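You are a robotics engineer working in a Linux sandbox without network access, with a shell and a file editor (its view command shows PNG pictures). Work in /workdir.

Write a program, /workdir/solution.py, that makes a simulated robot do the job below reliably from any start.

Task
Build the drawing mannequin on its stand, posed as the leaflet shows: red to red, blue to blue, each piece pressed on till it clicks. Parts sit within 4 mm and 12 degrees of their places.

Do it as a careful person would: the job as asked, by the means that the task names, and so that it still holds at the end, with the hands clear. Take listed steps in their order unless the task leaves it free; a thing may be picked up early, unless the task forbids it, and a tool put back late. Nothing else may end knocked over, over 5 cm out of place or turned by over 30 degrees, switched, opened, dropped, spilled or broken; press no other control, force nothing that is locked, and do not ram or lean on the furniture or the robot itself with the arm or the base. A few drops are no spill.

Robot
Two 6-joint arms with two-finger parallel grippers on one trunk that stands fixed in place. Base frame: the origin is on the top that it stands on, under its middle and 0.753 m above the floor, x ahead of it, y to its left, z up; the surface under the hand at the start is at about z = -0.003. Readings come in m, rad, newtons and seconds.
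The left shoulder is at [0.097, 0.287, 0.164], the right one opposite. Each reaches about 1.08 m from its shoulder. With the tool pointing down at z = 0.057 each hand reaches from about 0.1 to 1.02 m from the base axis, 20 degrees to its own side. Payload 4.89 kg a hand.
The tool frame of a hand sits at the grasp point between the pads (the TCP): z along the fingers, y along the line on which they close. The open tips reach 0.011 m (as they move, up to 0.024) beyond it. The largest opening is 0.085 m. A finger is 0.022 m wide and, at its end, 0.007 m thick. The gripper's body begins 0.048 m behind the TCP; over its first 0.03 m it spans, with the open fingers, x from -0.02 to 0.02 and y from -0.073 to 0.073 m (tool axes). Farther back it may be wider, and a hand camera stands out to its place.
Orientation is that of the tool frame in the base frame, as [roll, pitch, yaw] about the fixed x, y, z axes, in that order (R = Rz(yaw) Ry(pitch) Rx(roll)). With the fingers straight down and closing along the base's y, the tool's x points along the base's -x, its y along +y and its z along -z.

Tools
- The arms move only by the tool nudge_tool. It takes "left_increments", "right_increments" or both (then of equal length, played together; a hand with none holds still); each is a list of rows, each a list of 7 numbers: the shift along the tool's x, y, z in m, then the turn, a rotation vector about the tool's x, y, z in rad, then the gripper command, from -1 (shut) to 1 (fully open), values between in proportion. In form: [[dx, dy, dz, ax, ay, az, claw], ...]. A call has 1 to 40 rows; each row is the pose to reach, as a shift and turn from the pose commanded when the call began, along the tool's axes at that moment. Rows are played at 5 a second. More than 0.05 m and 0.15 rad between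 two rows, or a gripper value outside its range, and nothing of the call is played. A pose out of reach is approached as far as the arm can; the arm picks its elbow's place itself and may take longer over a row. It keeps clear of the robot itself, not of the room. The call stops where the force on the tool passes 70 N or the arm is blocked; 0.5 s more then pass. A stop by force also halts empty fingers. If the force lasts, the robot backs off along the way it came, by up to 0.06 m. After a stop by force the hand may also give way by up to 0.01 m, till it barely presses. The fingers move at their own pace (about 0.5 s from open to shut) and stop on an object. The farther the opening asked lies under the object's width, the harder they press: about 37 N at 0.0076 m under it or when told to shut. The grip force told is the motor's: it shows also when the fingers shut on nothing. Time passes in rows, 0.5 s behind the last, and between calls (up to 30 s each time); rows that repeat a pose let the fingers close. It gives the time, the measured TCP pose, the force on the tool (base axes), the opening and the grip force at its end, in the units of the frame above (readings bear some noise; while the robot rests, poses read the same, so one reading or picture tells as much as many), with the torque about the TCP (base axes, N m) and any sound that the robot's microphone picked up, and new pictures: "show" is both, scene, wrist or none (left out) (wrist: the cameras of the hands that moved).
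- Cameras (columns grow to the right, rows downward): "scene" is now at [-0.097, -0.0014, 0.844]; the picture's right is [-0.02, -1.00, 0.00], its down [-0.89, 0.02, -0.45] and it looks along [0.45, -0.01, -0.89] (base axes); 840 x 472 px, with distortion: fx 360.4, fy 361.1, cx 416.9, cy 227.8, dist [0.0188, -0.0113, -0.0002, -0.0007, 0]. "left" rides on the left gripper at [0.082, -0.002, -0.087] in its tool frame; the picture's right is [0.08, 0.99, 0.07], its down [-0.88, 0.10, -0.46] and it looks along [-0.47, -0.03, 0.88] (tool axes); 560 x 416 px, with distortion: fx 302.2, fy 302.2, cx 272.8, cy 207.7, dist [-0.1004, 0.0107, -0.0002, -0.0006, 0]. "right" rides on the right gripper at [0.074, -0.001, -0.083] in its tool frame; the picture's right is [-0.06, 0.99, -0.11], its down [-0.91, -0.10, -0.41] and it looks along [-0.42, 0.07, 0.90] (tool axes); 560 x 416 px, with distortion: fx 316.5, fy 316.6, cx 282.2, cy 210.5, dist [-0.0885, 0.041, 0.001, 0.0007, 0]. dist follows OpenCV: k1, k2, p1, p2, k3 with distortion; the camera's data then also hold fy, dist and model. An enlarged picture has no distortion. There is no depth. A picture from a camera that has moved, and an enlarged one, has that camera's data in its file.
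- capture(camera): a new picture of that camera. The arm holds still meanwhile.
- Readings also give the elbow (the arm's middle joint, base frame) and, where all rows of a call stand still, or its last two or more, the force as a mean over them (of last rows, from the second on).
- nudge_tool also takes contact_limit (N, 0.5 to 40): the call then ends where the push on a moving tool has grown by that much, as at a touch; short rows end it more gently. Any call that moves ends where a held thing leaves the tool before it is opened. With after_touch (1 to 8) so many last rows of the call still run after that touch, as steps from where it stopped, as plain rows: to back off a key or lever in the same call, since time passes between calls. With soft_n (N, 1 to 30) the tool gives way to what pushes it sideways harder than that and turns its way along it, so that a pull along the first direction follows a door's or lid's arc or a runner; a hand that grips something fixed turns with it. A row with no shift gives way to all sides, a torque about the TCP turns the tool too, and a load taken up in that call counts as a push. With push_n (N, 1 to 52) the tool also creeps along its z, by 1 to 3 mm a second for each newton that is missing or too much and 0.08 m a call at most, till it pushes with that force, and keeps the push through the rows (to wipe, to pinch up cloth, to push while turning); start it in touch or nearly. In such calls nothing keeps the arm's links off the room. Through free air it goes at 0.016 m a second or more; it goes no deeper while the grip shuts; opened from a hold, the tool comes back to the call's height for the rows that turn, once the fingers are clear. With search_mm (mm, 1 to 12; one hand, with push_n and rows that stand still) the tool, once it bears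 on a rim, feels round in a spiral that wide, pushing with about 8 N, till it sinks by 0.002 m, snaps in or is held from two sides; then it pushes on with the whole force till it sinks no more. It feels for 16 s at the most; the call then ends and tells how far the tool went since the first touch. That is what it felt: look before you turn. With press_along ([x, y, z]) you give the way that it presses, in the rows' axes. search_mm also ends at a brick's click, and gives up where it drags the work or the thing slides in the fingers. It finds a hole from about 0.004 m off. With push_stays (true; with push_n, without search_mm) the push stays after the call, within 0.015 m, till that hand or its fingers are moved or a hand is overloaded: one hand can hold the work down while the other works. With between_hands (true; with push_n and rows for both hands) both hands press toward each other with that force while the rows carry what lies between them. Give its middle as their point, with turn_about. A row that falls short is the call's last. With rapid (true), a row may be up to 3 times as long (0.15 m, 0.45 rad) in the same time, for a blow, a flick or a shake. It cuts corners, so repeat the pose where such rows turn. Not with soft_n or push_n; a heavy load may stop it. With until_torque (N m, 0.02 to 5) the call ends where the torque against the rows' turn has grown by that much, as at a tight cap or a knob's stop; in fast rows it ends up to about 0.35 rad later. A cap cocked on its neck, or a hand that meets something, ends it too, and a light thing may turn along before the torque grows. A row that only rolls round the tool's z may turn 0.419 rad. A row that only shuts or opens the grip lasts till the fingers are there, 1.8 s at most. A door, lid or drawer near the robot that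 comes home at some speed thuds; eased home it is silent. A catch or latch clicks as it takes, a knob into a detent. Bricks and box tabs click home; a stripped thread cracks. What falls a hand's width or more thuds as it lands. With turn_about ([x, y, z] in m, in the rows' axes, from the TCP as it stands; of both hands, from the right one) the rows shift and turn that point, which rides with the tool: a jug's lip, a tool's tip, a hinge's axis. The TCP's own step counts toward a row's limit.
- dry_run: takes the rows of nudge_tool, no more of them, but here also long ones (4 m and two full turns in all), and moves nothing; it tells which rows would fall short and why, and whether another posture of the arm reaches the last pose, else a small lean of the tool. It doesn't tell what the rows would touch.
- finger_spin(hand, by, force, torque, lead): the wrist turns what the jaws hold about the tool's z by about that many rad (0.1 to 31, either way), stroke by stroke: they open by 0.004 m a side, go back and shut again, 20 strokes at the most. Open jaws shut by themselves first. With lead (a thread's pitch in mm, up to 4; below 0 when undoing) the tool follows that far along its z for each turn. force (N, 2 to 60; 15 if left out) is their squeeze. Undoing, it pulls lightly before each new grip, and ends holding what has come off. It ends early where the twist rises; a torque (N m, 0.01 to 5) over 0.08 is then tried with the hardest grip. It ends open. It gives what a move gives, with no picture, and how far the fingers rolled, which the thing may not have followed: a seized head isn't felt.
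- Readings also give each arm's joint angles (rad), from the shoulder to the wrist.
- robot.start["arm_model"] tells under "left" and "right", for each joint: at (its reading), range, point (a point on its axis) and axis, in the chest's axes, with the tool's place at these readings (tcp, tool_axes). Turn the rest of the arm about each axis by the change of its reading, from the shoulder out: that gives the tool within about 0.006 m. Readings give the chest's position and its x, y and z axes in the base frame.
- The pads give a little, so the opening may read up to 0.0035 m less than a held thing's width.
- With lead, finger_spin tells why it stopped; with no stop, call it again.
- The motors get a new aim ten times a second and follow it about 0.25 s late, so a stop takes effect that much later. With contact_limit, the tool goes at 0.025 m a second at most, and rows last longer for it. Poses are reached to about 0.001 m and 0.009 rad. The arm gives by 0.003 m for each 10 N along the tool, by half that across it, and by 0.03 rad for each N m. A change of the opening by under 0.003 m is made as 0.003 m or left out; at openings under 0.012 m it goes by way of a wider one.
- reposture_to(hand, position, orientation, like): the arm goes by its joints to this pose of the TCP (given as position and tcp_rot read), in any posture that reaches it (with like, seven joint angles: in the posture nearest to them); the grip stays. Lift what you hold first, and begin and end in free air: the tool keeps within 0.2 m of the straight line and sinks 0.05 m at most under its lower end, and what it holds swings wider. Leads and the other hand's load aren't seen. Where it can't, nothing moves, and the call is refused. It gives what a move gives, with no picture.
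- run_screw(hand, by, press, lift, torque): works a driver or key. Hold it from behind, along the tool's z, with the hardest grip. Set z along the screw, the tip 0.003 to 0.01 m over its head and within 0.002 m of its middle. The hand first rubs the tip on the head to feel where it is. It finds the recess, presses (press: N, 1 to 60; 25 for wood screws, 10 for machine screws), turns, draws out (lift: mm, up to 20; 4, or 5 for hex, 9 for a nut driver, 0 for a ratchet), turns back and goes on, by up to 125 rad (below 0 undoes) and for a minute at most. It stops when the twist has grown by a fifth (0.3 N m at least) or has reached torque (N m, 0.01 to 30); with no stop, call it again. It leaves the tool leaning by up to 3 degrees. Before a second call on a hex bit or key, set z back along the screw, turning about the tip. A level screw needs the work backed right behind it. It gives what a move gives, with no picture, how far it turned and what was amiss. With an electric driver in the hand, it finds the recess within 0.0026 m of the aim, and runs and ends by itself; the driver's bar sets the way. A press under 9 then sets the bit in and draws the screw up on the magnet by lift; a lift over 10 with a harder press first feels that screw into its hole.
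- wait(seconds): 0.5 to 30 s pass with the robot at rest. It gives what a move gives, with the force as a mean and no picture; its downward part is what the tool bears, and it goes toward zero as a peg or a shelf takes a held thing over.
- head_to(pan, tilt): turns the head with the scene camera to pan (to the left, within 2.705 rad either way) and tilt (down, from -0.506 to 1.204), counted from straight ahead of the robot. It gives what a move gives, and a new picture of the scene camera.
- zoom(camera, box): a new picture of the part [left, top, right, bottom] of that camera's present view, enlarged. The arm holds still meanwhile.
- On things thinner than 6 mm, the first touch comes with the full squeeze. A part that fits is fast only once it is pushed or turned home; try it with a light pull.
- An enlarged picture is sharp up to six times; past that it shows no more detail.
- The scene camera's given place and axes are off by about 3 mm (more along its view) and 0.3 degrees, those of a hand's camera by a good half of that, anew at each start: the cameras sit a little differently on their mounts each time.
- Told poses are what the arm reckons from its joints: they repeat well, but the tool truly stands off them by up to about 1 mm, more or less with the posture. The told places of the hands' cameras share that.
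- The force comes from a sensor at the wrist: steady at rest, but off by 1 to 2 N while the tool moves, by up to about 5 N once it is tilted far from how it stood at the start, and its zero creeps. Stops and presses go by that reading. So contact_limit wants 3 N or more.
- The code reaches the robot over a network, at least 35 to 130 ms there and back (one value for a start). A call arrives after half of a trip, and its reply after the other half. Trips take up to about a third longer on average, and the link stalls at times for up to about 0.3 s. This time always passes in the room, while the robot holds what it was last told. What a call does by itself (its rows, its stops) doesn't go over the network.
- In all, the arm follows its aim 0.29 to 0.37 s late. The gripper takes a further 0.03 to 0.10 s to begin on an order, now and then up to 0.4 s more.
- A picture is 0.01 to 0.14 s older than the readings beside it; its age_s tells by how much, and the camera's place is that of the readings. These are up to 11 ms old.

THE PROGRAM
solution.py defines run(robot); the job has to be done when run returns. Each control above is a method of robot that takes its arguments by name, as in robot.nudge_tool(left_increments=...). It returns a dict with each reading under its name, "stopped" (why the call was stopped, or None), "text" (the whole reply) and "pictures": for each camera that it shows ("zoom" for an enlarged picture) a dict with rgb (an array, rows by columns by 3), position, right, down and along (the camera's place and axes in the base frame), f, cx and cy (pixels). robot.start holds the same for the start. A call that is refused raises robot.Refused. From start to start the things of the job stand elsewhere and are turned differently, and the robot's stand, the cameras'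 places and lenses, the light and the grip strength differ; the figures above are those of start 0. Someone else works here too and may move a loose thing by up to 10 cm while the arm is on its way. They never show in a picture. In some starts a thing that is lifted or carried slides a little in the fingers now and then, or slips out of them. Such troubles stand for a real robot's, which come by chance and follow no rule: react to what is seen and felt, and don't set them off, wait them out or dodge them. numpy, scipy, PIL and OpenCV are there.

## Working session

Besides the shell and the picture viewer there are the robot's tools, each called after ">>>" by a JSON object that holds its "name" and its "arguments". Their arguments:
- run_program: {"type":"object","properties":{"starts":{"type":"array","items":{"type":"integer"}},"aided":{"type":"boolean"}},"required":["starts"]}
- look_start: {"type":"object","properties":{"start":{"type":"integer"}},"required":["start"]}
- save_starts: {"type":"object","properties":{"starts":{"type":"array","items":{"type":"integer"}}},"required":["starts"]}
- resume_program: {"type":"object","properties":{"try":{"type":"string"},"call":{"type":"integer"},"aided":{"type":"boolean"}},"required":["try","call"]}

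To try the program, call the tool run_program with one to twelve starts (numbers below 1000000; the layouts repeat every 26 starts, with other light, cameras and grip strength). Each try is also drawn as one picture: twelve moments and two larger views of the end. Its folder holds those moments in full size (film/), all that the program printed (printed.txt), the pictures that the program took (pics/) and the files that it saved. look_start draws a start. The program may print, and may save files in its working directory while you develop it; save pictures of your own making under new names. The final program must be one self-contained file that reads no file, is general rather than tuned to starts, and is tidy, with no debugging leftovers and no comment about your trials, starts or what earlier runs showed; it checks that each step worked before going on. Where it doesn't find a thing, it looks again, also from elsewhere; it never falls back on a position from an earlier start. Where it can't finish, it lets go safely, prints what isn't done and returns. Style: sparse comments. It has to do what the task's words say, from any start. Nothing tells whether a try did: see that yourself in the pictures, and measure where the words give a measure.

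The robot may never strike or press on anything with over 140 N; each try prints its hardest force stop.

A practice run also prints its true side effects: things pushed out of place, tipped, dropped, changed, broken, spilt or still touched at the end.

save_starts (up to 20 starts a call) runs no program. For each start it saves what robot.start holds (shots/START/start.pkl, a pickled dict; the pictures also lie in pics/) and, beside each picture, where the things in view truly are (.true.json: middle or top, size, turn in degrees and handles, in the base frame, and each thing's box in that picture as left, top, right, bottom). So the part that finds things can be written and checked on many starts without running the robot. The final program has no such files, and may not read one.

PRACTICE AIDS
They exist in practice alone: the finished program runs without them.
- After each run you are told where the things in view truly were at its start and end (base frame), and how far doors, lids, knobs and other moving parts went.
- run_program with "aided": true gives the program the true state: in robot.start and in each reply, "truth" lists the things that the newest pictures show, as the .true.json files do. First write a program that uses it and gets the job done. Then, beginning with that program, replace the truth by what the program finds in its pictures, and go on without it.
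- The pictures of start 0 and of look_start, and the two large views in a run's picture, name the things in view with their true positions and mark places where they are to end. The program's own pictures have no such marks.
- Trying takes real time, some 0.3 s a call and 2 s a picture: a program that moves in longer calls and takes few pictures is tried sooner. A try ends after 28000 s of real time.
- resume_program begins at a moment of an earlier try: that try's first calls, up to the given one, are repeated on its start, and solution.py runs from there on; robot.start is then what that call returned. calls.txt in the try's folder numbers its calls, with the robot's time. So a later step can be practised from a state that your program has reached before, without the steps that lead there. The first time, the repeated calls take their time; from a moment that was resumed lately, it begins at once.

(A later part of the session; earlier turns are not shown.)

```bash
cd /workdir && cat src/35_room.py src/40_rig.py
```

```text
# ---------------------------------------------------------------- the work place

TABLE_HALF = np.array([0.695, 0.402])


class Part:
    """A piece of the figure, with the (part, peg number) pairs that it goes onto."""

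    def __init__(self, kind, colour=None, bases=(), spin=0.0):
        self.kind, self.colour, self.bases, self.spin = kind, colour, bases, spin
        self.name = f'{colour} {kind}' if colour else kind
        self.shape = self.pose = None
        self.built = not bases

    def pegs_below(self):
        return np.array([apply(base.pose, base.shape.pegs[peg]) for base, peg in self.bases])

    @property
    def centre(self):
        return apply(self.pose, self.shape.centre)


def figure():
    """The stand and the parts in the leaflet's order."""
    sides = ('red', 'blue')
    parts = [Part('stand')]
    parts += [Part('foot', side, [(parts[0], k)]) for k, side in enumerate(sides)]
    for kind in ('shin', 'thigh'):
        parts += [Part(kind, below.colour, [(below, 0)]) for below in parts[-2:]]
    parts.append(Part('hip', None, [(thigh, 0) for thigh in parts[-2:]]))
    for kind in ('waist', 'chest', 'neck', 'head'):
        parts.append(Part(kind, None, [(parts[-1], 0)]))
    parts += [Part('arm', side, [(parts[-3], 1 + k)], np.pi * (1 - k)) for k, side in enumerate(sides)]
    return parts + [Part('forearm', below.colour, [(below, 0)]) for below in parts[-2:]]


class Room:
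    """The parts and whatever else the arms have to keep clear of."""

    def __init__(self):
        self.parts = figure()
        self.stand = self.parts[0]
        self.table = 0.0
        self.walls = self.leaflet = self.board = self.board_half = None
        self.pins = np.zeros((0, 3))
        self.resize(0.98)

    def resize(self, scale):
        self.scale = scale
        for part in self.parts:
            part.shape = Shape(part.kind, part.colour, scale)

    def place(self, part):
        return spun(frame(part.pegs_below().mean(0), self.stand.pose[:3, :3]), part.spin)

    def near(self, point, distance, but=()):
        return [part for part in self.parts if part.pose is not None and part not in but
                and norm(part.centre - point) < distance + part.shape.radius]

    def bodies(self, point, distance, but=()):
        return [(part.shape.lumps, part.pose) for part in self.near(point, distance, but)]

    def off_board(self, points):
        return (np.abs(apply(inverse(self.board), points)[..., :2]) - self.board_half).max(-1)

    def on_table(self, points):
        return (np.abs(points @ self.walls[:, :3].T + self.walls[:, 3] - TABLE_HALF) < TABLE_HALF - 0.01).all(-1)

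    def heights(self, points, margin=0.0):
        """How high points are over the board, grown by the margin, or over the table."""
        return points[..., 2] - np.where(self.off_board(points) < margin, self.board[2, 3], self.table)

    def obstacles(self, point, but=()):
        """Points on what stands near a place."""
        loop = apply(self.board, np.c_[[(1, 1), (1, -1), (-1, -1), (-1, 1)] * self.board_half, np.zeros(4)])
        rim = along_loop(loop, 4 * MM)[0] - 1.0 * MM * Z
        pins = (self.pins[:, None] + lathe([(2, 2.3), (5, 2.3)], sides=6).reshape(-1, 3) * MM).reshape(-1, 3)
        low = np.r_[rim, pins]
        skins = [apply(part.pose, part.shape.skin[::1 if norm(part.centre - point) < 0.07 else 4])
                 for part in self.near(point, 0.2, but)]
        return np.concatenate([low[norm(low - point) < 0.08], *skins])

    def side_gaps(self, centres, radii):
        gaps = np.minimum((centres @ self.walls[:, :3].T + self.walls[:, 3]).min(-1), self.leaflet.distance(centres))
        return np.minimum((gaps - radii).min(1), ball_gaps(centres, radii, FIXED_BALLS[:, :3], FIXED_BALLS[:, 3]))

    def low_gaps(self, centres, radii):
        balls = np.concatenate([np.c_[apply(part.pose, part.shape.balls[:, :3]), part.shape.balls[:, 3]]
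                                for part in self.parts if part.pose is not None])
        return np.minimum((centres[..., 2] - radii).min(1) - self.table - 0.015,
                          ball_gaps(centres, radii, balls[:, :3], balls[:, 3]))


# ---------------------------------------------------------------- moving and looking

class Rig:
    """The robot: its readings, its cameras and moves that keep clear of the room."""

    MARGIN = 0.015
    WEIGHTS = np.array([1.0, 1.0, 0.8, 0.6, 0.6, 0.4])

    def __init__(self, robot, room):
        self.robot, self.room, self.state = robot, room, robot.start
        self.random = np.random.default_rng(0)
        self.aim = {hand: self.pose(hand) for hand in HANDS}
        self.asked = {hand: min(self.opening(hand), FULL_OPENING) for hand in HANDS}
        self.load = {hand: np.zeros((0, 4)) for hand in HANDS}
        self.lenses = {name: View(picture) for name, picture in robot.start['pictures'].items()}
        for name in {'scene', *HANDS} - set(self.lenses):
            self.lenses[name] = View(robot.capture(camera=name)['pictures'][name])
        self.mount = {hand: inverse(self.pose(hand)) @ self.lenses[hand].told for hand in HANDS}
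        self.correction = {name: np.eye(4) for name in self.lenses}
        self.stretch = {name: 1.0 for name in self.lenses}
        self.white = {name: np.ones(3) for name in self.lenses}

    def pose(self, hand):
        axes = Rotation.from_euler('xyz', self.state[hand + '_tcp_rot']).as_matrix()
        return frame(self.state[hand + '_position'], axes)

    def joints(self, hand):
        return np.delete(self.state[hand + '_joint angles'], 2)

    def opening(self, hand):
        return self.state[hand + '_opening']

    def force(self, hand):
        return np.array(self.state[hand + '_force'], float)

    # ---- rows

    def play(self, hand, poses, opening=None, **options):
        """Plays tool poses as the rows of one call and tells why it stopped, if it did."""
        openings = np.broadcast_to(self.asked[hand] if opening is None else opening, len(poses))
        back = inverse(self.aim[hand])
        rows = [[*(back @ pose)[:3, 3], *turn_of((back @ pose)[:3, :3]), np.clip(2 * width / FULL_OPENING - 1, -1, 1)]
                for pose, width in zip(poses, openings)]
        self.state = self.robot.nudge_tool(**{hand + '_increments': np.array(rows).tolist()}, **options)
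        self.asked[hand] = float(openings[-1])
        self.aim[hand] = poses[-1]
        if self.state['stopped']:
            self.aim[hand] = self.pose(hand)
        return self.state['stopped']

    def line(self, hand, goal, speed=0.1, **options):
        """Moves the commanded pose straight to the goal."""
        distance, swing = apart(self.aim[hand], goal)
        count = min(int(max(5 * distance / speed, swing / 0.12)) + 1, 40)
        return self.play(hand, [between(self.aim[hand], goal, (k + 1) / count) for k in range(count)], **options)

    def reach(self, hand, goal, speed=0.1, **options):
        """Moves the measured pose straight to the goal."""
        return self.line(hand, self.aim[hand] @ inverse(self.pose(hand)) @ goal, speed, **options)

    def grip(self, hand, opening):
        self.play(hand, [self.aim[hand]] * 2, opening)

    # ---- clearance

    def balls(self, hand, q=None, opening=None):
        in_tool = np.r_[hand_balls(self.opening(hand)), self.load[hand]] if opening is None else hand_balls(opening)
        return arm_balls(hand, self.joints(hand) if q is None else q, in_tool)

    def clearance(self, hand, q, other=True, opening=None):
        """The least gap round the arm at rows of joint angles. With an opening given, the gripper is at
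        work: its gaps to the table and the parts are left to the caller."""
        centres, radii = self.balls(hand, q, opening)
        outer = slice(UPPER_BALLS.stop - 4, None)
        low = outer if opening is None else slice(outer.start, HAND_BALLS.start + 2)
        gaps = [self.room.side_gaps(centres[:, outer], radii[outer]), self.room.low_gaps(centres[:, low], radii[low])]
        for a, b in ((UPPER_BALLS, WRIST_BALLS), (LOWER_BALLS, HAND_BALLS)):
            gaps.append(ball_gaps(centres[:, a], radii[a], centres[:, b], radii[b]))
        if other:
            gaps.append(ball_gaps(centres, radii, *self.balls(OTHER[hand])) - 0.005)
        return np.min(gaps, 0)

    def steps(self, a, b):
        return np.linspace(a, b, int(norm((b - a) * self.WEIGHTS) / 0.025) + 2)

    def route(self, hand, goal, other=True, tries=250):
        """Joint angles of the corners of a free way to the goal, or None."""
        ends = np.array([self.joints(hand), goal])
        at_ends = self.clearance(hand, ends, other)
        if at_ends[1] < -0.004:
            return None

        def free_part(a, b):
            q = self.steps(a, b)
            wanted = (at_ends - 0.002 + 0.03 * norm((q[:, None] - ends) * self.WEIGHTS)).min(1)
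            blocked = self.clearance(hand, q, other) < np.minimum(wanted, self.MARGIN)
            return (q[max(blocked.argmax() - 2, 0)], False) if blocked.any() else (b, True)

        def grow(tree, target):
            way = min(tree, key=lambda known: norm((known[-1] - target) * self.WEIGHTS))
            end, whole = free_part(way[-1], target)
            tree.append(way + [end])
            return whole

        trees = [[[ends[0]]], [[ends[1]]]]
        if grow(trees[0], goal):
            return list(ends)
        for k in range(tries):
            target = ends[k % 2] + self.random.normal(0, 0.2 + 0.6 * k / tries, 6) / self.WEIGHTS
            grow(trees[k % 2], np.clip(target - [0, 0.1, 0.2, 0.3, 0, 0], JOINT_LOW, JOINT_HIGH))
            if grow(trees[1 - k % 2], trees[k % 2][-1][-1]):
                way = trees[0][-1] + trees[1][-1][-2::-1]
                break
        else:
            return None
        for _ in range(25):
            i, j = sorted(self.random.choice(len(way) - 1, 2, replace=False))
            a, b = (way[k] + self.random.random() * (way[k + 1] - way[k]) for k in (i, j))
            if free_part(a, b)[1]:
                way = way[:i + 1] + [a, b] + way[j + 1:]
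        return way

    def dense(self, way):
        return np.concatenate([self.steps(a, b) for a, b in zip(way, way[1:])])

    def follow(self, hand, way):
        q = self.dense(way)
        poses = tool_poses(hand, q)
        moves = np.array([apart(a, b) for a, b in zip(poses, poses[1:])])
        effort = np.maximum((moves / [0.042, 0.125]).max(1), np.abs(np.diff(q, axis=0)).max(1) / 0.16)
        effort = np.r_[0, np.cumsum(effort + 1e-9)]
        count = int(effort[-1]) + 3
        pace = np.minimum(np.minimum(np.arange(count) + 1, count - np.arange(count)), 3)
        at = np.cumsum(pace) / pace.sum() * effort[-1]
        rows = list(tool_poses(hand, np.stack([np.interp(at, effort, column) for column in q.T], 1)))
        self.aim[hand] = self.pose(hand)
        while rows:
            count = next((k for k, row in enumerate(rows[:40]) if apart(self.aim[hand], row)[1] > 2.6), 40)
            stopped = self.play(hand, rows[:count])
            if stopped:
                raise Trouble(f'the {hand} arm {stopped}')
            rows = rows[count:]
        distance, swing = apart(self.pose(hand), poses[-1])
        if distance > 0.012 or swing > 0.06:
            self.aim[hand] = self.pose(hand)
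            raise Trouble(f'the {hand} arm fell short')

    def rests(self, hand):
        """Free postures for an idle arm, the nearest first."""
        q = np.array([(swing, lean, bend, lean + bend - pitch, np.pi / 2, self.joints(hand)[5])
                      for swing in np.arange(-1.5, 2.0, 0.25) for pitch in (0, -0.9)
                      for lean, bend in ((0.15, 1.4), (-0.1, 1.65), (-0.3, 1.75), (-0.1, 1.2), (0, 0.7), (-0.2, 0.7))])
        q = q[self.clearance(hand, q, other=False) > self.MARGIN]
        return q[np.argsort(norm((q - self.joints(hand)) * self.WEIGHTS))]

    def rests_clear_of(self, hand, centres, radii, gap):
        rests = self.rests(hand)
        own, own_radii = self.balls(hand, rests)
        for row in centres:
            keep = ball_gaps(own, own_radii, row, radii) > gap
            rests, own = rests[keep], own[keep]
        return rests

    def make_way(self, hand, q):
        """Takes the other arm away from where this one will be at the given joint angles."""
        idle = OTHER[hand]
        centres, radii = self.balls(hand, q)
        for gap in (0.05, 0.03, 0.012):
            if ball_gaps(centres, radii, *self.balls(idle)).min() > min(gap, 0.03):
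                return True
            for rest in self.rests_clear_of(idle, centres[::-1], radii, gap)[:3]:
                way = self.route(idle, rest, tries=100)
                if way:
                    self.follow(idle, way)
                    return True
        return False

    def travel(self, hand, goal, then=(), alone=False):
        """Takes the tool to a pose by a free way. Unless it has to go alone, the other arm makes room,
        also for the poses that follow."""
        q, room = joint_angles(hand, [goal, *then])
        if room.min() < 0:
            raise Trouble('a pose is out of reach')
        if self.clearance(hand, q[0], other=alone)[0] < -0.004:
            raise Trouble('a pose is not free')
        near = ball_gaps(*self.balls(hand, q), *self.balls(OTHER[hand])).min() < 0.025
        way = self.route(hand, q[0]) if alone else None if near else self.route(hand, q[0], tries=40)
        if way is None and not alone:
            way = self.route(hand, q[0], other=False)
            if way and not self.make_way(hand, np.r_[self.dense(way)[::3], q]):
                self.make_way(hand, q)
            way = way and self.route(hand, q[0])
        if way is None:
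            raise Trouble(f'no free way for the {hand} arm')
        self.follow(hand, way)

    def first_free(self, hand, tool, way, least, other=False):
        """The first pose along a straight way from the tool's at which the arm can set out freely."""
        poses = [shifted(tool, way * distance) for distance in least + 0.01 * np.arange(12)]
        q, room = joint_angles(hand, poses)
        gaps = np.where(np.minimum.accumulate(room) > 0, self.clearance(hand, q, other), -1)
        return poses[np.minimum(gaps, self.MARGIN).argmax()]

    # ---- cameras

    def camera(self, name, tool=None):
        if name == 'scene':
            return self.lenses[name].told @ self.correction[name]
        return (self.pose(name) if tool is None else tool) @ self.mount[name] @ self.correction[name]

    def hand_body(self, hand, tool=None):
        return hand_lumps(round(self.opening(hand), 3)), self.pose(hand) if tool is None else tool

    def view_of(self, name, picture):
        view = View(picture, self.correction[name], self.stretch[name], self.white[name])
        view.hands = [self.hand_body(hand) for hand in HANDS]
        for hand in HANDS:
            centres, radii = self.balls(hand)
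            view.arms = np.r_[view.arms, np.c_[centres[0], radii][:HAND_BALLS.start + 9 * (hand != name)]]
        return view

    def turn_head(self, pan, tilt):
        self.state = self.robot.head_to(pan=float(pan), tilt=float(tilt))
        self.lenses['scene'] = View(self.state['pictures']['scene'])
        return self.view_of('scene', self.state['pictures']['scene'])

    def zoom(self, name, point, radius):
        """An enlarged picture of a ball round the point."""
        lens, camera = self.lenses[name], self.camera(name)
        ring = point + radius * np.r_[camera[:3, :2].T, -camera[:3, :2].T]
        pixels = lens.project(ring, camera)
        size = lens.size * np.clip((np.ptp(pixels, axis=0) / lens.size).max(), 1 / 6, 0.95)
        corner = np.clip(pixels.mean(0) - size / 2, 0, lens.size - size)
        box = [int(v) for v in (*corner, *(corner + size))]
        return self.view_of(name, self.robot.zoom(camera=name, box=box)['pictures']['zoom'])

    def looking(self, hand, point, distance, azimuth, elevation, roll=0.0):
        """The tool pose that has a point in the middle of the hand's picture, seen from that direction."""
        along = -heading(azimuth, elevation)
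        right = heading(azimuth - np.pi / 2)
        axes = np.c_[right, np.cross(along, right), along] @ turn(roll * Z) @ turn(-0.1 * X)
        return frame(point - distance * along, axes) @ inverse(self.mount[hand])

    def viewpoints(self, hand, point, distances, elevations, other_q=None):
        """Free tool poses from which the hand's camera sees a point, with their eyes and how far they are
        to go. The other arm counts only at the joint angles given for it."""
        tools = np.array([self.looking(hand, point, *values) for values in
                          lattice(distances, circle(24), np.radians(elevations), (0, -0.9, 0.9, np.pi))])
        q, room = joint_angles(hand, tools)
        tools, q = tools[room > 0.05], q[room > 0.05]
        gaps = self.clearance(hand, q, other=False)
        screens = FIXED_BALLS[:, :3], FIXED_BALLS[:, 3]
        if other_q is not None:
            centres, radii = self.balls(OTHER[hand], other_q)
            for row in centres:
                gaps = np.minimum(gaps, ball_gaps(*self.balls(hand, q), row, radii) - 0.01)
            screens = np.r_[screens[0], centres[0, :HAND_BALLS.start]], np.r_[screens[1], radii[:HAND_BALLS.start]]
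        eyes = (tools @ self.mount[hand])[:, :3, 3]
        keep = (gaps > self.MARGIN) & ~in_the_way(point, eyes, *screens) & ~self.room.leaflet.crossed(point, eyes, 0)
        return tools[keep], eyes[keep], norm((q[keep] - self.joints(hand)) * self.WEIGHTS)
```

```bash
cd /workdir && cat src/45_find.py src/50_plans.py
```

```text
# ---------------------------------------------------------------- finding things in pictures

TONES = ('none', 'wood', 'red', 'blue', 'metal')
BOARD_SIZE = np.array([0.79, 0.306, 0.008])
LEAFLET = np.array([(x, y, z) for x in (-0.21, 0.21) for y, z in ((-0.004, 0), (0.147, 0.267), (0.2, 0.267), (0.2, 0))])


def fill(image, polygons, value):
    cv2.fillPoly(image, list(np.round(np.clip(polygons, -5e3, 5e3) * 16).astype(np.int32)), value, shift=4)


def fill_hull(image, pixels, value):
    fill(image, cv2.convexHull(pixels.astype(np.float32))[None, :, 0], value)


def drawn(shape, pose, view):
    """The tones that a shape would show in a view."""
    image = np.zeros(view.size[::-1], np.uint8)
    eye = apply(inverse(pose), view.eye)
    for lump in sorted(shape.lumps, key=lambda lump: -norm(lump.centre - eye)):
        fill_hull(image, view.project(apply(pose, lump.points)), TONES.index(lump.colour))
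        for polygons, tone in shape.paint if lump is shape.lumps[0] else ():
            normals = np.cross(polygons[:, 1] - polygons[:, 0], polygons[:, 3] - polygons[:, 0])
            facing = ((eye - polygons[:, 0]) * normals).sum(1) > 0
            fill(image, view.project(apply(pose, polygons[facing])), TONES.index(tone))
    return image


def open_mask(view, bodies=()):
    """Where neither the robot nor one of the bodies fills the view."""
    image, back = np.ones(view.size[::-1], np.uint8), inverse(view.pose)
    clouds = [apply(pose, lump.points) for lumps, pose in (*view.hands, *bodies) for lump in lumps]
    for *centre, radius in view.arms:
        ring = lathe([(0, 1.03 * radius)], sides=16)[0] @ turn_onto(Z, unit(centre - view.eye)).T
        clouds.append(centre + ring)
    for cloud in clouds:
        depths = apply(back, cloud)[:, 2] - 0.02
        front, behind = depths > 0, depths <= 0
        if front.any():
            share = (depths[front, None] / (depths[front, None] - depths[behind]))[..., None]
            cuts = cloud[front, None] + share * (cloud[behind] - cloud[front, None])
            fill_hull(image, view.project(np.r_[cloud[front], cuts.reshape(-1, 3)]), 0)
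    return image


class Map:
    """Pictures laid out on a level, as seen from above."""

    def __init__(self, view, height, cell=0.003):
        xs, ys = np.arange(-0.15, 0.95, cell), np.arange(-0.95, 0.95, cell)
        self.cell, self.points = cell, lattice(xs, ys, [height]).reshape(len(xs), len(ys), 3)
        pixels = view.project(self.points)
        self.open = (sample(open_mask(view), pixels) > 0) & view.shows(pixels, 2)
        self.rgb = sample(view.rgb.astype(np.float32), pixels)
        self.logs = np.moveaxis(np.log(self.rgb + 8), -1, 0)

    def best_outline(self, feature, strength, line, spins, allowed=True):
        """The pose at which a line of corners best has the feature rising to its left."""
        soft = cv2.GaussianBlur(feature, (0, 0), 1.2)
        slopes = np.stack(np.gradient(soft), -1)
        slopes *= (cv2.erode(self.open.astype(np.uint8), np.ones((5, 5))) / np.hypot(norm(slopes), strength))[..., None]
        line = np.c_[line, np.zeros(len(line))]
        points = np.concatenate([np.linspace(a, b, int(norm(b - a) / self.cell)) for a, b in zip(line, line[1:])])
        normals, half = np.cross(Z, unit(np.gradient(points, axis=0))), int(norm(points).max() / self.cell) + 1
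        best = -np.inf, None
        for axes in (turn(spin * Z) for spin in spins):
            kernel = np.zeros((2 * half + 1, 2 * half + 1, 2), np.float32)
            kernel[tuple(np.round(points @ axes[:2].T / self.cell + half).astype(int).T)] = normals @ axes[:2].T
            scores = sum(cv2.filter2D(slopes[..., k], -1, kernel[..., k], borderType=cv2.BORDER_CONSTANT)
                         for k in (0, 1)) * allowed / len(points)
            if scores.max() > best[0]:
                best = scores.max(), frame(self.points.reshape(-1, 3)[scores.argmax()], axes)
        return best[1]


def find_pads(view):
    """The rough pose of the bare stand, from its red and its blue pad."""
    top = Map(view, 0.023, 0.002)
    red, green, blue = top.logs
    middles = []
    for tint in (red - green, blue - red):
        tint = tint - np.median(tint[top.open])
        strong = cv2.morphologyEx(np.where(top.open, tint, 0), cv2.MORPH_OPEN, np.ones((5, 5)))
        _, _, boxes, cells = cv2.connectedComponentsWithStats((strong > 0.75).astype(np.uint8))
        areas = boxes[:, 4] * (top.cell / MM) ** 2
        middles.append([(top.points[0, 0] + top.cell * np.r_[cell[::-1], 0], area) for cell, area in zip(cells, areas)])
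    pairs = [(abs(np.log(a / 1000)) + abs(np.log(b / 1000)), (left + right) / 2, azimuth_of(right - left))
             for (left, a), (right, b) in itertools.product(*middles)
             if 0.022 < norm(right - left) < 0.045 and left[0] < 0.58]
    if not pairs:
        return None
    _, middle, spin = min(pairs, key=lambda pair: pair[0])
    return spun(frame(middle), spin) @ frame(0.011 * Y)


def rectangle(half):
    return np.multiply([(1, 1), (-1, 1), (-1, -1), (1, -1), (1, 1)], half)


def find_furniture(view, room):
    """Finds the board under the stand, the leaflet behind it and the walls at the table's edges."""
    level = apply(room.stand.pose, room.stand.shape.points)[:, 2].min()
    room.table, room.board_half = level - BOARD_SIZE[2] * room.scale, BOARD_SIZE[:2] * room.scale / 2
    top, table = Map(view, level), Map(view, room.table)
    spin = -np.pi / 2
    for spread in (0.6, 0.025):
        room.board = top.best_outline(top.logs[2] - top.logs[0], 0.02, rectangle(room.board_half),
                                      spin + np.arange(-spread, spread, 0.004 + spread / 30),
                                      norm(top.points - room.stand.centre) < 0.16)
        spin = azimuth_of(room.board[:3, 0])
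    along, behind, _ = np.moveaxis(apply(inverse(room.board), table.points), -1, 0)
    leaflet = table.best_outline(table.logs.mean(0), 0.08, [(-0.24, 0.14), (-0.21, 0), (0.21, 0), (0.24, 0.14)],
                                 spin + np.arange(-0.2, 0.2, 0.02), (np.abs(along) < 0.4) & (behind > 0.1))
    room.leaflet = Lump(apply(leaflet, LEAFLET))
    middle = table.best_outline(table.logs[2] - 1.2 * table.logs[0], 0.02, rectangle(TABLE_HALF),
                                spin + np.arange(-0.1, 0.1, 0.01), np.hypot(along, behind) < 0.11)
    ways = middle[:3, 0], -middle[:3, 1]
    room.walls = np.array([(*way, half - way @ middle[:3, 3]) for way, half in zip(ways, TABLE_HALF)])


def board_white(view, room):
    """The colour cast of a view, from the known blue-grey of the board."""
    spots = apply(room.board, lattice(*(np.linspace(-0.9, 0.9, 40) * half for half in room.board_half), [0]))
    pixels = view.project(spots)
    columns, rows = pixels[view.shows(pixels)].astype(int).T
    keep = open_mask(view, room.bodies(room.board[:3, 3], 1))[rows, columns] > 0
    if keep.sum() < 20:
        return view.white
    logs = np.log(view.smooth()[rows[keep], columns[keep]] + 2)
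    return np.exp(np.median(logs - logs.mean(1, keepdims=True), 0) - [-0.16, 0.01, 0.15]).astype(np.float32)


def resting_ups(kind):
    """Which of a part's directions may point up as it lies on the table."""
    sides = {'foot': [(1, -0.03, 0), (-1, -0.03, 0), (0, 0.4, -0.9)], 'stand': []}
    slopes = {'arm': (-0.05, -0.6), 'hip': (0, -1), 'chest': (0.14,), 'waist': (0, -1)}.get(kind, (0.05,))
    ups = sides.get(kind, [(0, side, slope) for slope in slopes for side in (1, -1)[:1 + (kind in ('arm', 'hip', 'chest'))]])
    return unit(ups + [(0, 0, 1)] * (kind not in ('shin', 'thigh', 'forearm')))


class Patch:
    """The tints of a small part of a view, to hold drawings of parts against."""

    def __init__(self, view, point, radius, cell, mask=None):
        scale, middle = view.pixels_per_metre(point), view.project(point)
        low, factor = middle - radius * scale, 1 / (cell * scale)
        self.view, self.cell = view.cut(low, middle + radius * scale, factor), cell
        self.tints = np.stack(view.tints(self.view.rgb.astype(np.float32)), -1).astype(np.float32)
        self.tints[..., 0] *= 1 - self.tints[..., 2]
        self.open = np.ones(self.tints.shape[:2], np.float32) if mask is None else cv2.warpAffine(
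            mask.astype(np.float32), factor * np.c_[np.eye(2), -low], tuple(self.view.size.tolist()))
        self.tints *= self.open[..., None]
        self.demands = np.dstack([self.open, self.tints.sum(-1), self.tints[..., 1:].sum(-1)])
        self.ring = cv2.getStructuringElement(cv2.MORPH_ELLIPSE, (2 * round(3 * MM / cell) + 1,) * 2)

    def match(self, shape, pose, slide=True):
        """How well a shape explains the tints, from 0 to 1, and its pose; it may slide on its level."""
        fine = copy.copy(self.view)
        fine.size, fine.focal, fine.centre = 2 * fine.size, 2 * fine.focal, 2 * fine.centre
        tones = drawn(shape, pose, fine)[::2, ::2]
        grown = cv2.dilate((tones > 0).astype(np.uint8), self.ring)
        left, top, width, height = cv2.boundingRect(grown)
        if not width:
            return 0.0, pose
        box = np.s_[top:top + height, left:left + width]
        tones = np.where((grown > 0) & (tones == 0), 5, tones)[box]
        rewards = np.float32([(0, 0, 0), (1, 0.3, 0), (0.5, 2, 0), (0.3, 0, 2), (0, 0, 0), (0, 0, 0)])[tones]
        demands = np.float32([(0, 0, 0), (1, 0, 1), (2, 0, 0), (2, 0, 0), (0, 0.3, 0), (0, 1, 0)])[tones]
        if not slide:
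            return (self.tints[box] * rewards).sum() / ((self.demands[box] * demands).sum() + 0.02 * demands.sum()), pose
        scores = cv2.matchTemplate(self.tints, rewards, cv2.TM_CCORR)
        scores /= cv2.matchTemplate(self.demands, demands, cv2.TM_CCORR) + 0.02 * demands.sum()
        _, score, _, corner = cv2.minMaxLoc(scores)
        centre = apply(pose, shape.centre)
        moved = self.view.on_level(self.view.project(centre) + corner - (left, top), centre[2])
        return score, shifted(pose, moved - centre)


def likeness(guess, view, mask=None):
    """How sure it is, from 0 to 1, that a view shows the guess."""
    patch = Patch(view, guess.centre, 1.3 * guess.shape.radius + 5 * MM, 0.6 * guess.shape.spacing, mask)
    return (2 * patch.match(guess.shape, guess.pose, slide=False)[0] + guess.support) / 3


def explanations(view, mask, pixel, reach, parts, room):
    """The parts that may lie at a spot of a view, as (likeness, part, pose)."""
    foot = view.on_level(pixel, room.board[2, 3] + 0.008)
    level = foot[2] - room.heights(foot)
    rough = []
    for part in parts:
        shape, tried = part.shape, []
        patch = Patch(view, foot, max(1.2 * shape.radius, reach) + 0.008, 1.3 * shape.spacing, mask)
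        for up in resting_ups(part.kind):
            centre = view.on_level(pixel, level + ((shape.centre - shape.points) @ up).max())
            for spin in circle(1 if shape.round and up[2] == 1 else 24):
                axes = turn(spin * Z) @ turn_onto(up, Z)
                tried.append((*patch.match(shape, frame(centre - axes @ shape.centre, axes)), part))
        tried.sort(key=lambda item: -item[0])
        rough += tried[:1] + [item for item in tried if apart(item[1], tried[0][1])[1] > 0.7][:1]
    rough.sort(key=lambda item: -item[0])
    found = []
    for score, pose, part in rough[:6]:
        if score > max(0.42, rough[0][0] - 0.2):
            guess = Guess(part.shape, pose, np.array([4, 4, 1.5]) * MM, 0.01 if part.kind == 'stand' else 0.2)
            fit([guess], [view], 2 * part.shape.spacing, 0.01 * MM)
            found.append((likeness(guess, view, mask), part, guess.pose))
    return found


def blobs(view, mask, room):
    """Patches of wood and paint on the table: middle pixel, place, reach and the areas (mm2) of their tints."""
    tints = np.stack(view.tints(view.smooth()), -1) * mask[..., None]
    scale = view.pixels_per_metre(view.on_level(view.size / 2, room.table))
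    tinted = (tints.sum(-1) > 0.5).astype(np.uint8)
    for step, size in ((cv2.MORPH_CLOSE, 1.5 * MM), (cv2.MORPH_OPEN, 2 * MM)):
        tinted = cv2.morphologyEx(tinted, step, cv2.getStructuringElement(cv2.MORPH_ELLIPSE, (int(size * scale) | 1,) * 2))
    count, labels, boxes, middles = cv2.connectedComponentsWithStats(tinted)
    sums = np.stack([np.bincount(labels.ravel(), tints[..., k].ravel(), count) for k in range(3)], 1)
    for box, middle, areas in zip(boxes[1:], middles[1:], sums[1:]):
        place = view.on_level(middle, room.board[2, 3] + 3 * MM)
        scale = view.pixels_per_metre(place)
        if room.on_table(place):
            yield middle, place, box[2:4].max() / scale / 2, areas / (scale * MM) ** 2


def sightings(view, parts, room, known=()):
    """Which of the parts a view shows, beside the known bodies, as (likeness, part, pose)."""
    mask = cv2.erode(open_mask(view, [([room.leaflet], np.eye(4)), *known]), np.ones((5, 5)))
    found, parts = [], list(parts)
    for _ in range(3):
        options, crowded = [], False
        for pixel, _, reach, (wood, red, blue) in blobs(view, mask, room):
            paint = {'red': red, 'blue': blue, None: np.inf}
            likely = [part for part in parts if paint[part.colour] > 8
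                      and wood + red + blue > 0.4 * (part.shape.radius / MM) ** 2]
            if wood > 70 and reach < 0.09 and likely:
                options += explanations(view, mask, pixel, reach, likely, room)
        for score, part, pose in sorted(options, key=lambda item: -item[0] - 2 * item[1].shape.radius):
            cover = drawn(part.shape, pose, view) > 0
            if score > 0.6 and part in parts and cover.any() and mask[cover].mean() > 0.6:
                found.append((score, part, pose))
                parts.remove(part)
                mask = mask * (1 - cv2.dilate(cover.astype(np.uint8), np.ones((5, 5))))
                crowded = True
        if not crowded:
            break
    return found


# ---------------------------------------------------------------- choosing grasps

def pinch(points):
    """How the pads would meet points given in a tool frame that lies at the finger tips:
    the middle of the contact, the width and the grip's flaw."""
    inside = np.minimum(PAD_HALF_WIDTH - np.abs(points[:, 0]), -points[:, 2])
    points, inside = points[inside > -1.5 * MM], inside[inside > -1.5 * MM]
    if not (inside > 2.5 * MM).any():
        return np.zeros(3), 0.0, np.inf
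    spots, spreads, slopes = [], [], []
    for side in (1, -1):
        height = side * points[:, 1]
        top = height[inside > 0].max()
        patch = points[(inside > 0) & (height > top - 0.3 * MM)]
        spots.append(patch.mean(0) * [1, 0, 1] + side * top * Y)
        spreads.append(norm(patch.std(0)) / MM)
        slopes.append((height.max() - height[inside > 2.5 * MM].max()) / MM)
    middle, (dx, width, dz) = np.mean(spots, 0), spots[0] - spots[1]
    if max(slopes) > 1.3 or np.hypot(dx, dz) / MM > 1 + max(spreads) or middle[2] < -0.022 or width > 0.08:
        return middle, width, np.inf
    depth = min(PAD_HALF_WIDTH - abs(middle[0]), -middle[2])
    return middle, width, max(slopes) ** 2 + 2 / (1 + min(spreads)) + 0.5 * ramp(depth, 6 * MM, 0)


def grip_sites(shape):
    """Closing directions, each with the points (mm) that the pads may aim at."""
    if shape.round:
        return [(Y, [(0, 0, height) for height in np.arange(4, shape.points[:, 2].max() / MM, 3)])]
    if shape.kind == 'foot':
        return [(Z, lattice([0], (-29, -26, -23, -20), [5.6])), (X, lattice([0], (-4, 0, 4, 8), (6, 10, 14)))]
    if shape.kind == 'arm':
        return [(Y, lattice((0, 3, 6), [0], (7, 10, 13)))] + [
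            (turn(k * X) @ Z, lattice((18, 21, 24, 27), [0], [7.4])) for k in circle(12) / 2]
    levels = (9, 14) if shape.kind == 'hip' else (2, 6, 24, 29)
    return [(Y, lattice((-4, 0, 4), [0], levels)), (X, lattice([0], [0], levels))]


class Grasps:
    """The sound ways to grip a shape, as tool poses in its frame. A family differs in depth alone."""

    def __init__(self, shape):
        self.skin = np.concatenate([lump.skin(1.1 * MM) for lump in shape.lumps])
        rows, family = [], 0
        for closing, aims in grip_sites(shape):
            first = -Z if abs(closing[2]) < 1e-6 else X
            for aim, swing in itertools.product(aims, circle(24)[:13 if shape.round else 24]):
                way = turn(swing * closing) @ first
                axes = np.c_[np.cross(closing, way), closing, way]
                local = (self.skin - np.multiply(aim, MM)) @ axes
                family += 2
                for depth in np.array([-3, -2, -1, 0, 1.5, 3, 4.5, 6, 8]) * MM:
                    middle, width, flaw = pinch(local - depth * Z)
                    if np.isfinite(flaw):
                        tips = frame(np.multiply(aim, MM) + depth * way, axes)
                        tool = tips @ frame(middle[1] * Y - tip_reach(width) * Z)
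                        rows += [(spun(tool, k * np.pi), width, flaw, apply(tips, middle), family + k) for k in (0, 1)]
        self.tools, self.widths, self.flaws, contacts, self.families = (np.array(column) for column in zip(*rows))
        self.boxes = np.array([hand_boxes(width) for width in self.widths])
        self.corners = np.array([apply(tool, box_corners(boxes)) for tool, boxes in zip(self.tools, self.boxes)])
        self.press_costs = self.flaws + press_cost(self.tools, contacts, self.corners)

    def best_of_families(self, costs):
        order = np.argsort(costs, kind='stable')
        order = order[np.isfinite(costs[order])]
        return order[np.sort(np.unique(self.families[order], return_index=True)[1])]


def press_cost(tools, contacts, hand_corners):
    """How ill grasps suit pressing the part down onto its peg."""
    lean = np.arccos(np.clip(-tools[..., 2, 2], -1, 1))
    lever = norm(contacts[..., :2])
    lowest = hand_corners[..., :32, 2].min(-1)
    fits = (lowest > 0.7 * MM) & (lever < 0.012) & (lean < 1.7) & (np.abs(tools[..., 2, 1]) < 0.25)
    cost = LEAN_COST * ramp(lean, 0.1, 0.9) + 0.1 * lean + lever / 0.008 + contacts[..., 2] / 0.08
    return np.where(fits, cost + ramp(lowest, 2.5 * MM, 0.7 * MM), np.inf)


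LEAN_COST = 0.8
HANDOVER_COST = 1.0


class Planner:
    """Chooses how a part is picked up, passed to the other hand and brought to its place."""

    def __init__(self, rig, room):
        self.rig, self.room = rig, room
        self.known = {}

    def grasps(self, part):
        if part.kind not in self.known:
            self.known[part.kind] = Grasps(part.shape)
        return self.known[part.kind]

    def arm_costs(self, hand, tools, opening, lift=0.05):
        """How ill the arm reaches working poses, with their ways back and up."""
        raised = tools.copy()
        raised[:, 2, 3] += lift
        q, room = joint_angles(hand, np.r_[tools, backed(tools, 0.06), raised])
        q, room = q.reshape(3, -1, 6), room.reshape(3, -1).min(0)
        costs, fine = np.full(len(tools), np.inf), room > 0.03
        if fine.any():
            gaps = self.rig.clearance(hand, q[:, fine].reshape(-1, 6), False, opening).reshape(3, -1).min(0)
            costs[fine] = np.where(gaps > 0.003, ramp(gaps, 0.025, 0.003) + 0.5 * ramp(room[fine], 0.35, 0), np.inf)
        return costs

    def seating(self, part, hand, tool, width):
        """The cost of the best way to set a part on its place with this grasp, and the part's pose there."""
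        place = self.room.place(part)
        poses = np.array([spun(place, by) for by in (circle(24) if part.shape.round else [0])])
        tools = poses @ tool
        costs = self.arm_costs(hand, tools, width + 0.01)
        costs += 0.3 * (1 - tools[:, 1, 2] * MIRROR[hand][1]) + 0.1 * (1 + tools[:, 0, 0])
        points, boxes = self.room.obstacles(place[:3, 3], [part]), hand_boxes(min(width + 0.008, FULL_OPENING))
        best = np.inf, None
        for k in np.argsort(costs):
            if costs[k] >= best[0]:
                break
            local = apply(inverse(tools[k]), points)
            above = points[:, 2] > place[2, 3] + 1 * MM
            above &= norm((points[:, None] - part.pegs_below())[..., :2]).min(1) > 4 * MM
            gap = min(box_gap(local[above], boxes), box_gap(local[above] + 0.02 * Z, boxes),
                      box_gap(local[~above], boxes[4:]) - 2 * MM,
                      self.room.heights(apply(tools[k], box_corners(boxes))).min() - 8 * MM)
            cost = costs[k] + 1.5 * ramp(gap, 7 * MM, 1.5 * MM) ** 2
            if gap > 1.5 * MM and cost < best[0]:
                best = cost, poses[k]
        return best

    def seating_as_held(self, part, hand, hold):
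        tool, width = inverse(hold), self.rig.opening(hand)
        tips = tool @ frame(tip_reach(width) * Z)
        middle, _, flaw = pinch(apply(inverse(tips), self.grasps(part).skin))
        press = min(flaw, 4) + press_cost(tool, apply(tips, middle), apply(tool, box_corners(hand_boxes(width))))
        cost, pose = self.seating(part, hand, tool, width) if np.isfinite(press) else (np.inf, None)
        return press + cost, pose

    def takers(self, part, hand):
        """Grasps with which a hand could take a part over and seat it: tools, numbers and costs."""
        grasps, rows = self.grasps(part), []
        for k in grasps.best_of_families(grasps.press_costs)[:48]:
            cost = grasps.press_costs[k] + self.seating(part, hand, grasps.tools[k], grasps.widths[k])[0]
            rows += [(spun(np.eye(4), by) @ grasps.tools[k], k, cost)
                     for by in (circle(4) if part.shape.round else [0]) if np.isfinite(cost)]
        return [np.array(column) for column in zip(*rows)]

    def handovers(self, part, tool, width, takers):
        """The costs of passing a part from this grasp to each of the takers."""
        tools, numbers, costs = takers
        opened = np.array([hand_boxes(min(w + 0.008, FULL_OPENING)) for w in self.grasps(part).widths[numbers]])
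        gaps = hand_gaps(hand_boxes(min(width + 0.008, FULL_OPENING)), inverse(tool) @ tools, opened)
        return np.where(gaps > 2 * MM, HANDOVER_COST + costs + 1.5 * ramp(gaps, 8 * MM, 2 * MM) ** 2, np.inf)

    def meetings(self, giver, relative, width):
        """Tool poses for the giving hand at which the other can reach the relative pose, the best first."""
        rig, taker = self.rig, OTHER[giver]
        down, across = unit(Z + relative[:3, 2]), unit(Z - relative[:3, 2])
        level = np.c_[-Z, Y, X] @ np.c_[down, across, np.cross(down, across)].T
        turns = [turn((yaw + np.pi * (giver == 'left')) * Z) @ turn(roll * X) @ turn(pitch * Y) @ level
                 for yaw, roll, pitch in lattice((-0.8, -0.4, 0, 0.4, 0.8), (-0.5, 0, 0.5), (-1.2, -0.6, 0, 0.5))]
        spots = lattice((-0.1, 0, 0.1), (-0.2, -0.1, 0, 0.1, 0.2), (0.09, 0.16, 0.34)) + self.room.board[:3, 3]
        tools = np.array([frame(spot, axes) for spot in spots for axes in turns])
        rooms = [joint_angles(hand, poses)[1] for hand, poses in ((giver, tools), (taker, tools @ relative))]
        costs = 3 * tools[:, 2, 3] + sum(ramp(room, 0.5, 0) for room in rooms) + 0.3 * (tools[:, 2, :3] @ down)
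        order = np.argsort(costs)
        order = order[np.minimum(*rooms)[order] > 0.1]
        for batch in np.array_split(order, max(len(order) // 60, 1)):
            poses, gaps = {giver: tools[batch], taker: tools[batch] @ relative}, []
            for far in (0, 0.07):
                q = {hand: joint_angles(hand, backed(poses[hand], far)) for hand in HANDS}
                gaps += [np.where(q[hand][1] > 0.05, rig.clearance(hand, q[hand][0], False), -1) for hand in HANDS]
                (a, a_radii), (b, b_radii) = (rig.balls(hand, q[hand][0], width) for hand in HANDS)
                arm = slice(HAND_BALLS.start + 2)
                gaps += [ball_gaps(a[:, arm], a_radii[arm], b, b_radii), ball_gaps(b[:, arm], b_radii[arm], a, a_radii)]
            yield from tools[batch][np.min(gaps, 0) > 0.02]

    def picks(self, part, pose, hand):
        """Free grasps of a part that lies at this pose: (cost, number, part's pose, opening)."""
        grasps, room, found = self.grasps(part), self.room, []
        poses = [pose]
        if part.shape.round:
            level = spun(pose, np.arctan2(pose[2, 1], pose[2, 0]))
            poses = [spun(level, by) for by in circle(12 if abs(pose[2, 2]) > 0.9 else 2)]
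        sunk = np.clip(room.heights(apply(pose, part.shape.skin)).min(), -1.5 * MM, 6 * MM)
        points = room.obstacles(pose[:3, 3], [part])
        for pose in poses:
            tools = pose @ grasps.tools
            fine = (tools[:, 2, 2] < -0.45) & (np.abs(tools[:, 2, 1]) < 0.45)
            heights = np.full(len(tools), -1.0)
            heights[fine] = room.heights(apply(pose, grasps.corners[fine]), 1 * MM).min(1) - sunk
            costs = grasps.flaws + ramp(heights, 2.2 * MM, 0.7 * MM) + 0.5 * (1 + tools[:, 2, 2])
            costs = np.where(heights > 0.7 * MM, costs + 2 * np.abs(tools[:, 2, 1]), np.inf)
            numbers = np.union1d(grasps.best_of_families(costs), grasps.best_of_families(costs + grasps.press_costs))
            if not len(numbers):
                continue
            costs[numbers] += self.arm_costs(hand, tools[numbers], np.median(grasps.widths[numbers]) + 0.005)
            for k in numbers[np.isfinite(costs[numbers])]:
                local, width = apply(inverse(tools[k]), points), grasps.widths[k]
                local = local[(local[:, 2] < 0.03) & ((np.abs(local[:, 0]) < 0.026) | (local[:, 2] < -0.068))]
                shut = box_gap(local, grasps.boxes[k])
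                for spare in (0.012, 0.008, 0.005):
                    opening = min(width + spare, FULL_OPENING)
                    gap = min(shut, box_gap(local, hand_boxes(opening)))
                    if gap > min(2.5 * MM, shut - 0.1 * MM):
                        break
                if gap > 0.7 * MM:
                    tight = ramp(gap, 3 * MM, 0.7 * MM) + 0.6 * ramp(opening - width, 0.012, 0.004)
                    found.append((costs[k] + tight, k, pose, opening))
        return sorted(found, key=lambda pick: pick[0])

    def plans(self, part, pose, hands=HANDS):
        """Ways to take a part up, with what follows counted in, the best first: (cost, hand, tool, width, opening)."""
        grasps, rig, queue, order = self.grasps(part), self.rig, [], itertools.count()
        takers = functools.lru_cache(None)(lambda hand: self.takers(part, hand))
        seating = functools.lru_cache(None)(lambda hand, k: self.seating(part, hand, grasps.tools[k], grasps.widths[k]))
        for hand in hands:
            for pick in self.picks(part, pose, hand):
                for way, more in (('seat', grasps.press_costs[pick[1]]), ('move', MOVE_COST),
                                  ('pass', HANDOVER_COST + grasps.press_costs.min())):
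                    heapq.heappush(queue, (pick[0] + more, next(order), way, hand, pick))
        while queue and np.isfinite(queue[0][0]):
            total, _, way, hand, pick = heapq.heappop(queue)
            cost, k, lying, opening = pick
            tool, width = grasps.tools[k], grasps.widths[k]
            if way == 'seat':
                heapq.heappush(queue, (total + seating(hand, k)[0], next(order), 'ready', hand, pick))
            elif way == 'pass' and takers(OTHER[hand]):
                total = cost + self.handovers(part, tool, width, takers(OTHER[hand])).min()
                heapq.heappush(queue, (total, next(order), 'ready', hand, pick))
            elif way != 'pass':
                q = joint_angles(hand, [lying @ tool, backed(lying @ tool, 0.06)])[0]
                if len(rig.rests_clear_of(OTHER[hand], *rig.balls(hand, q, opening), 0.015)):
                    yield total, hand, lying @ tool, width, opening


MOVE_COST = 8.0
```

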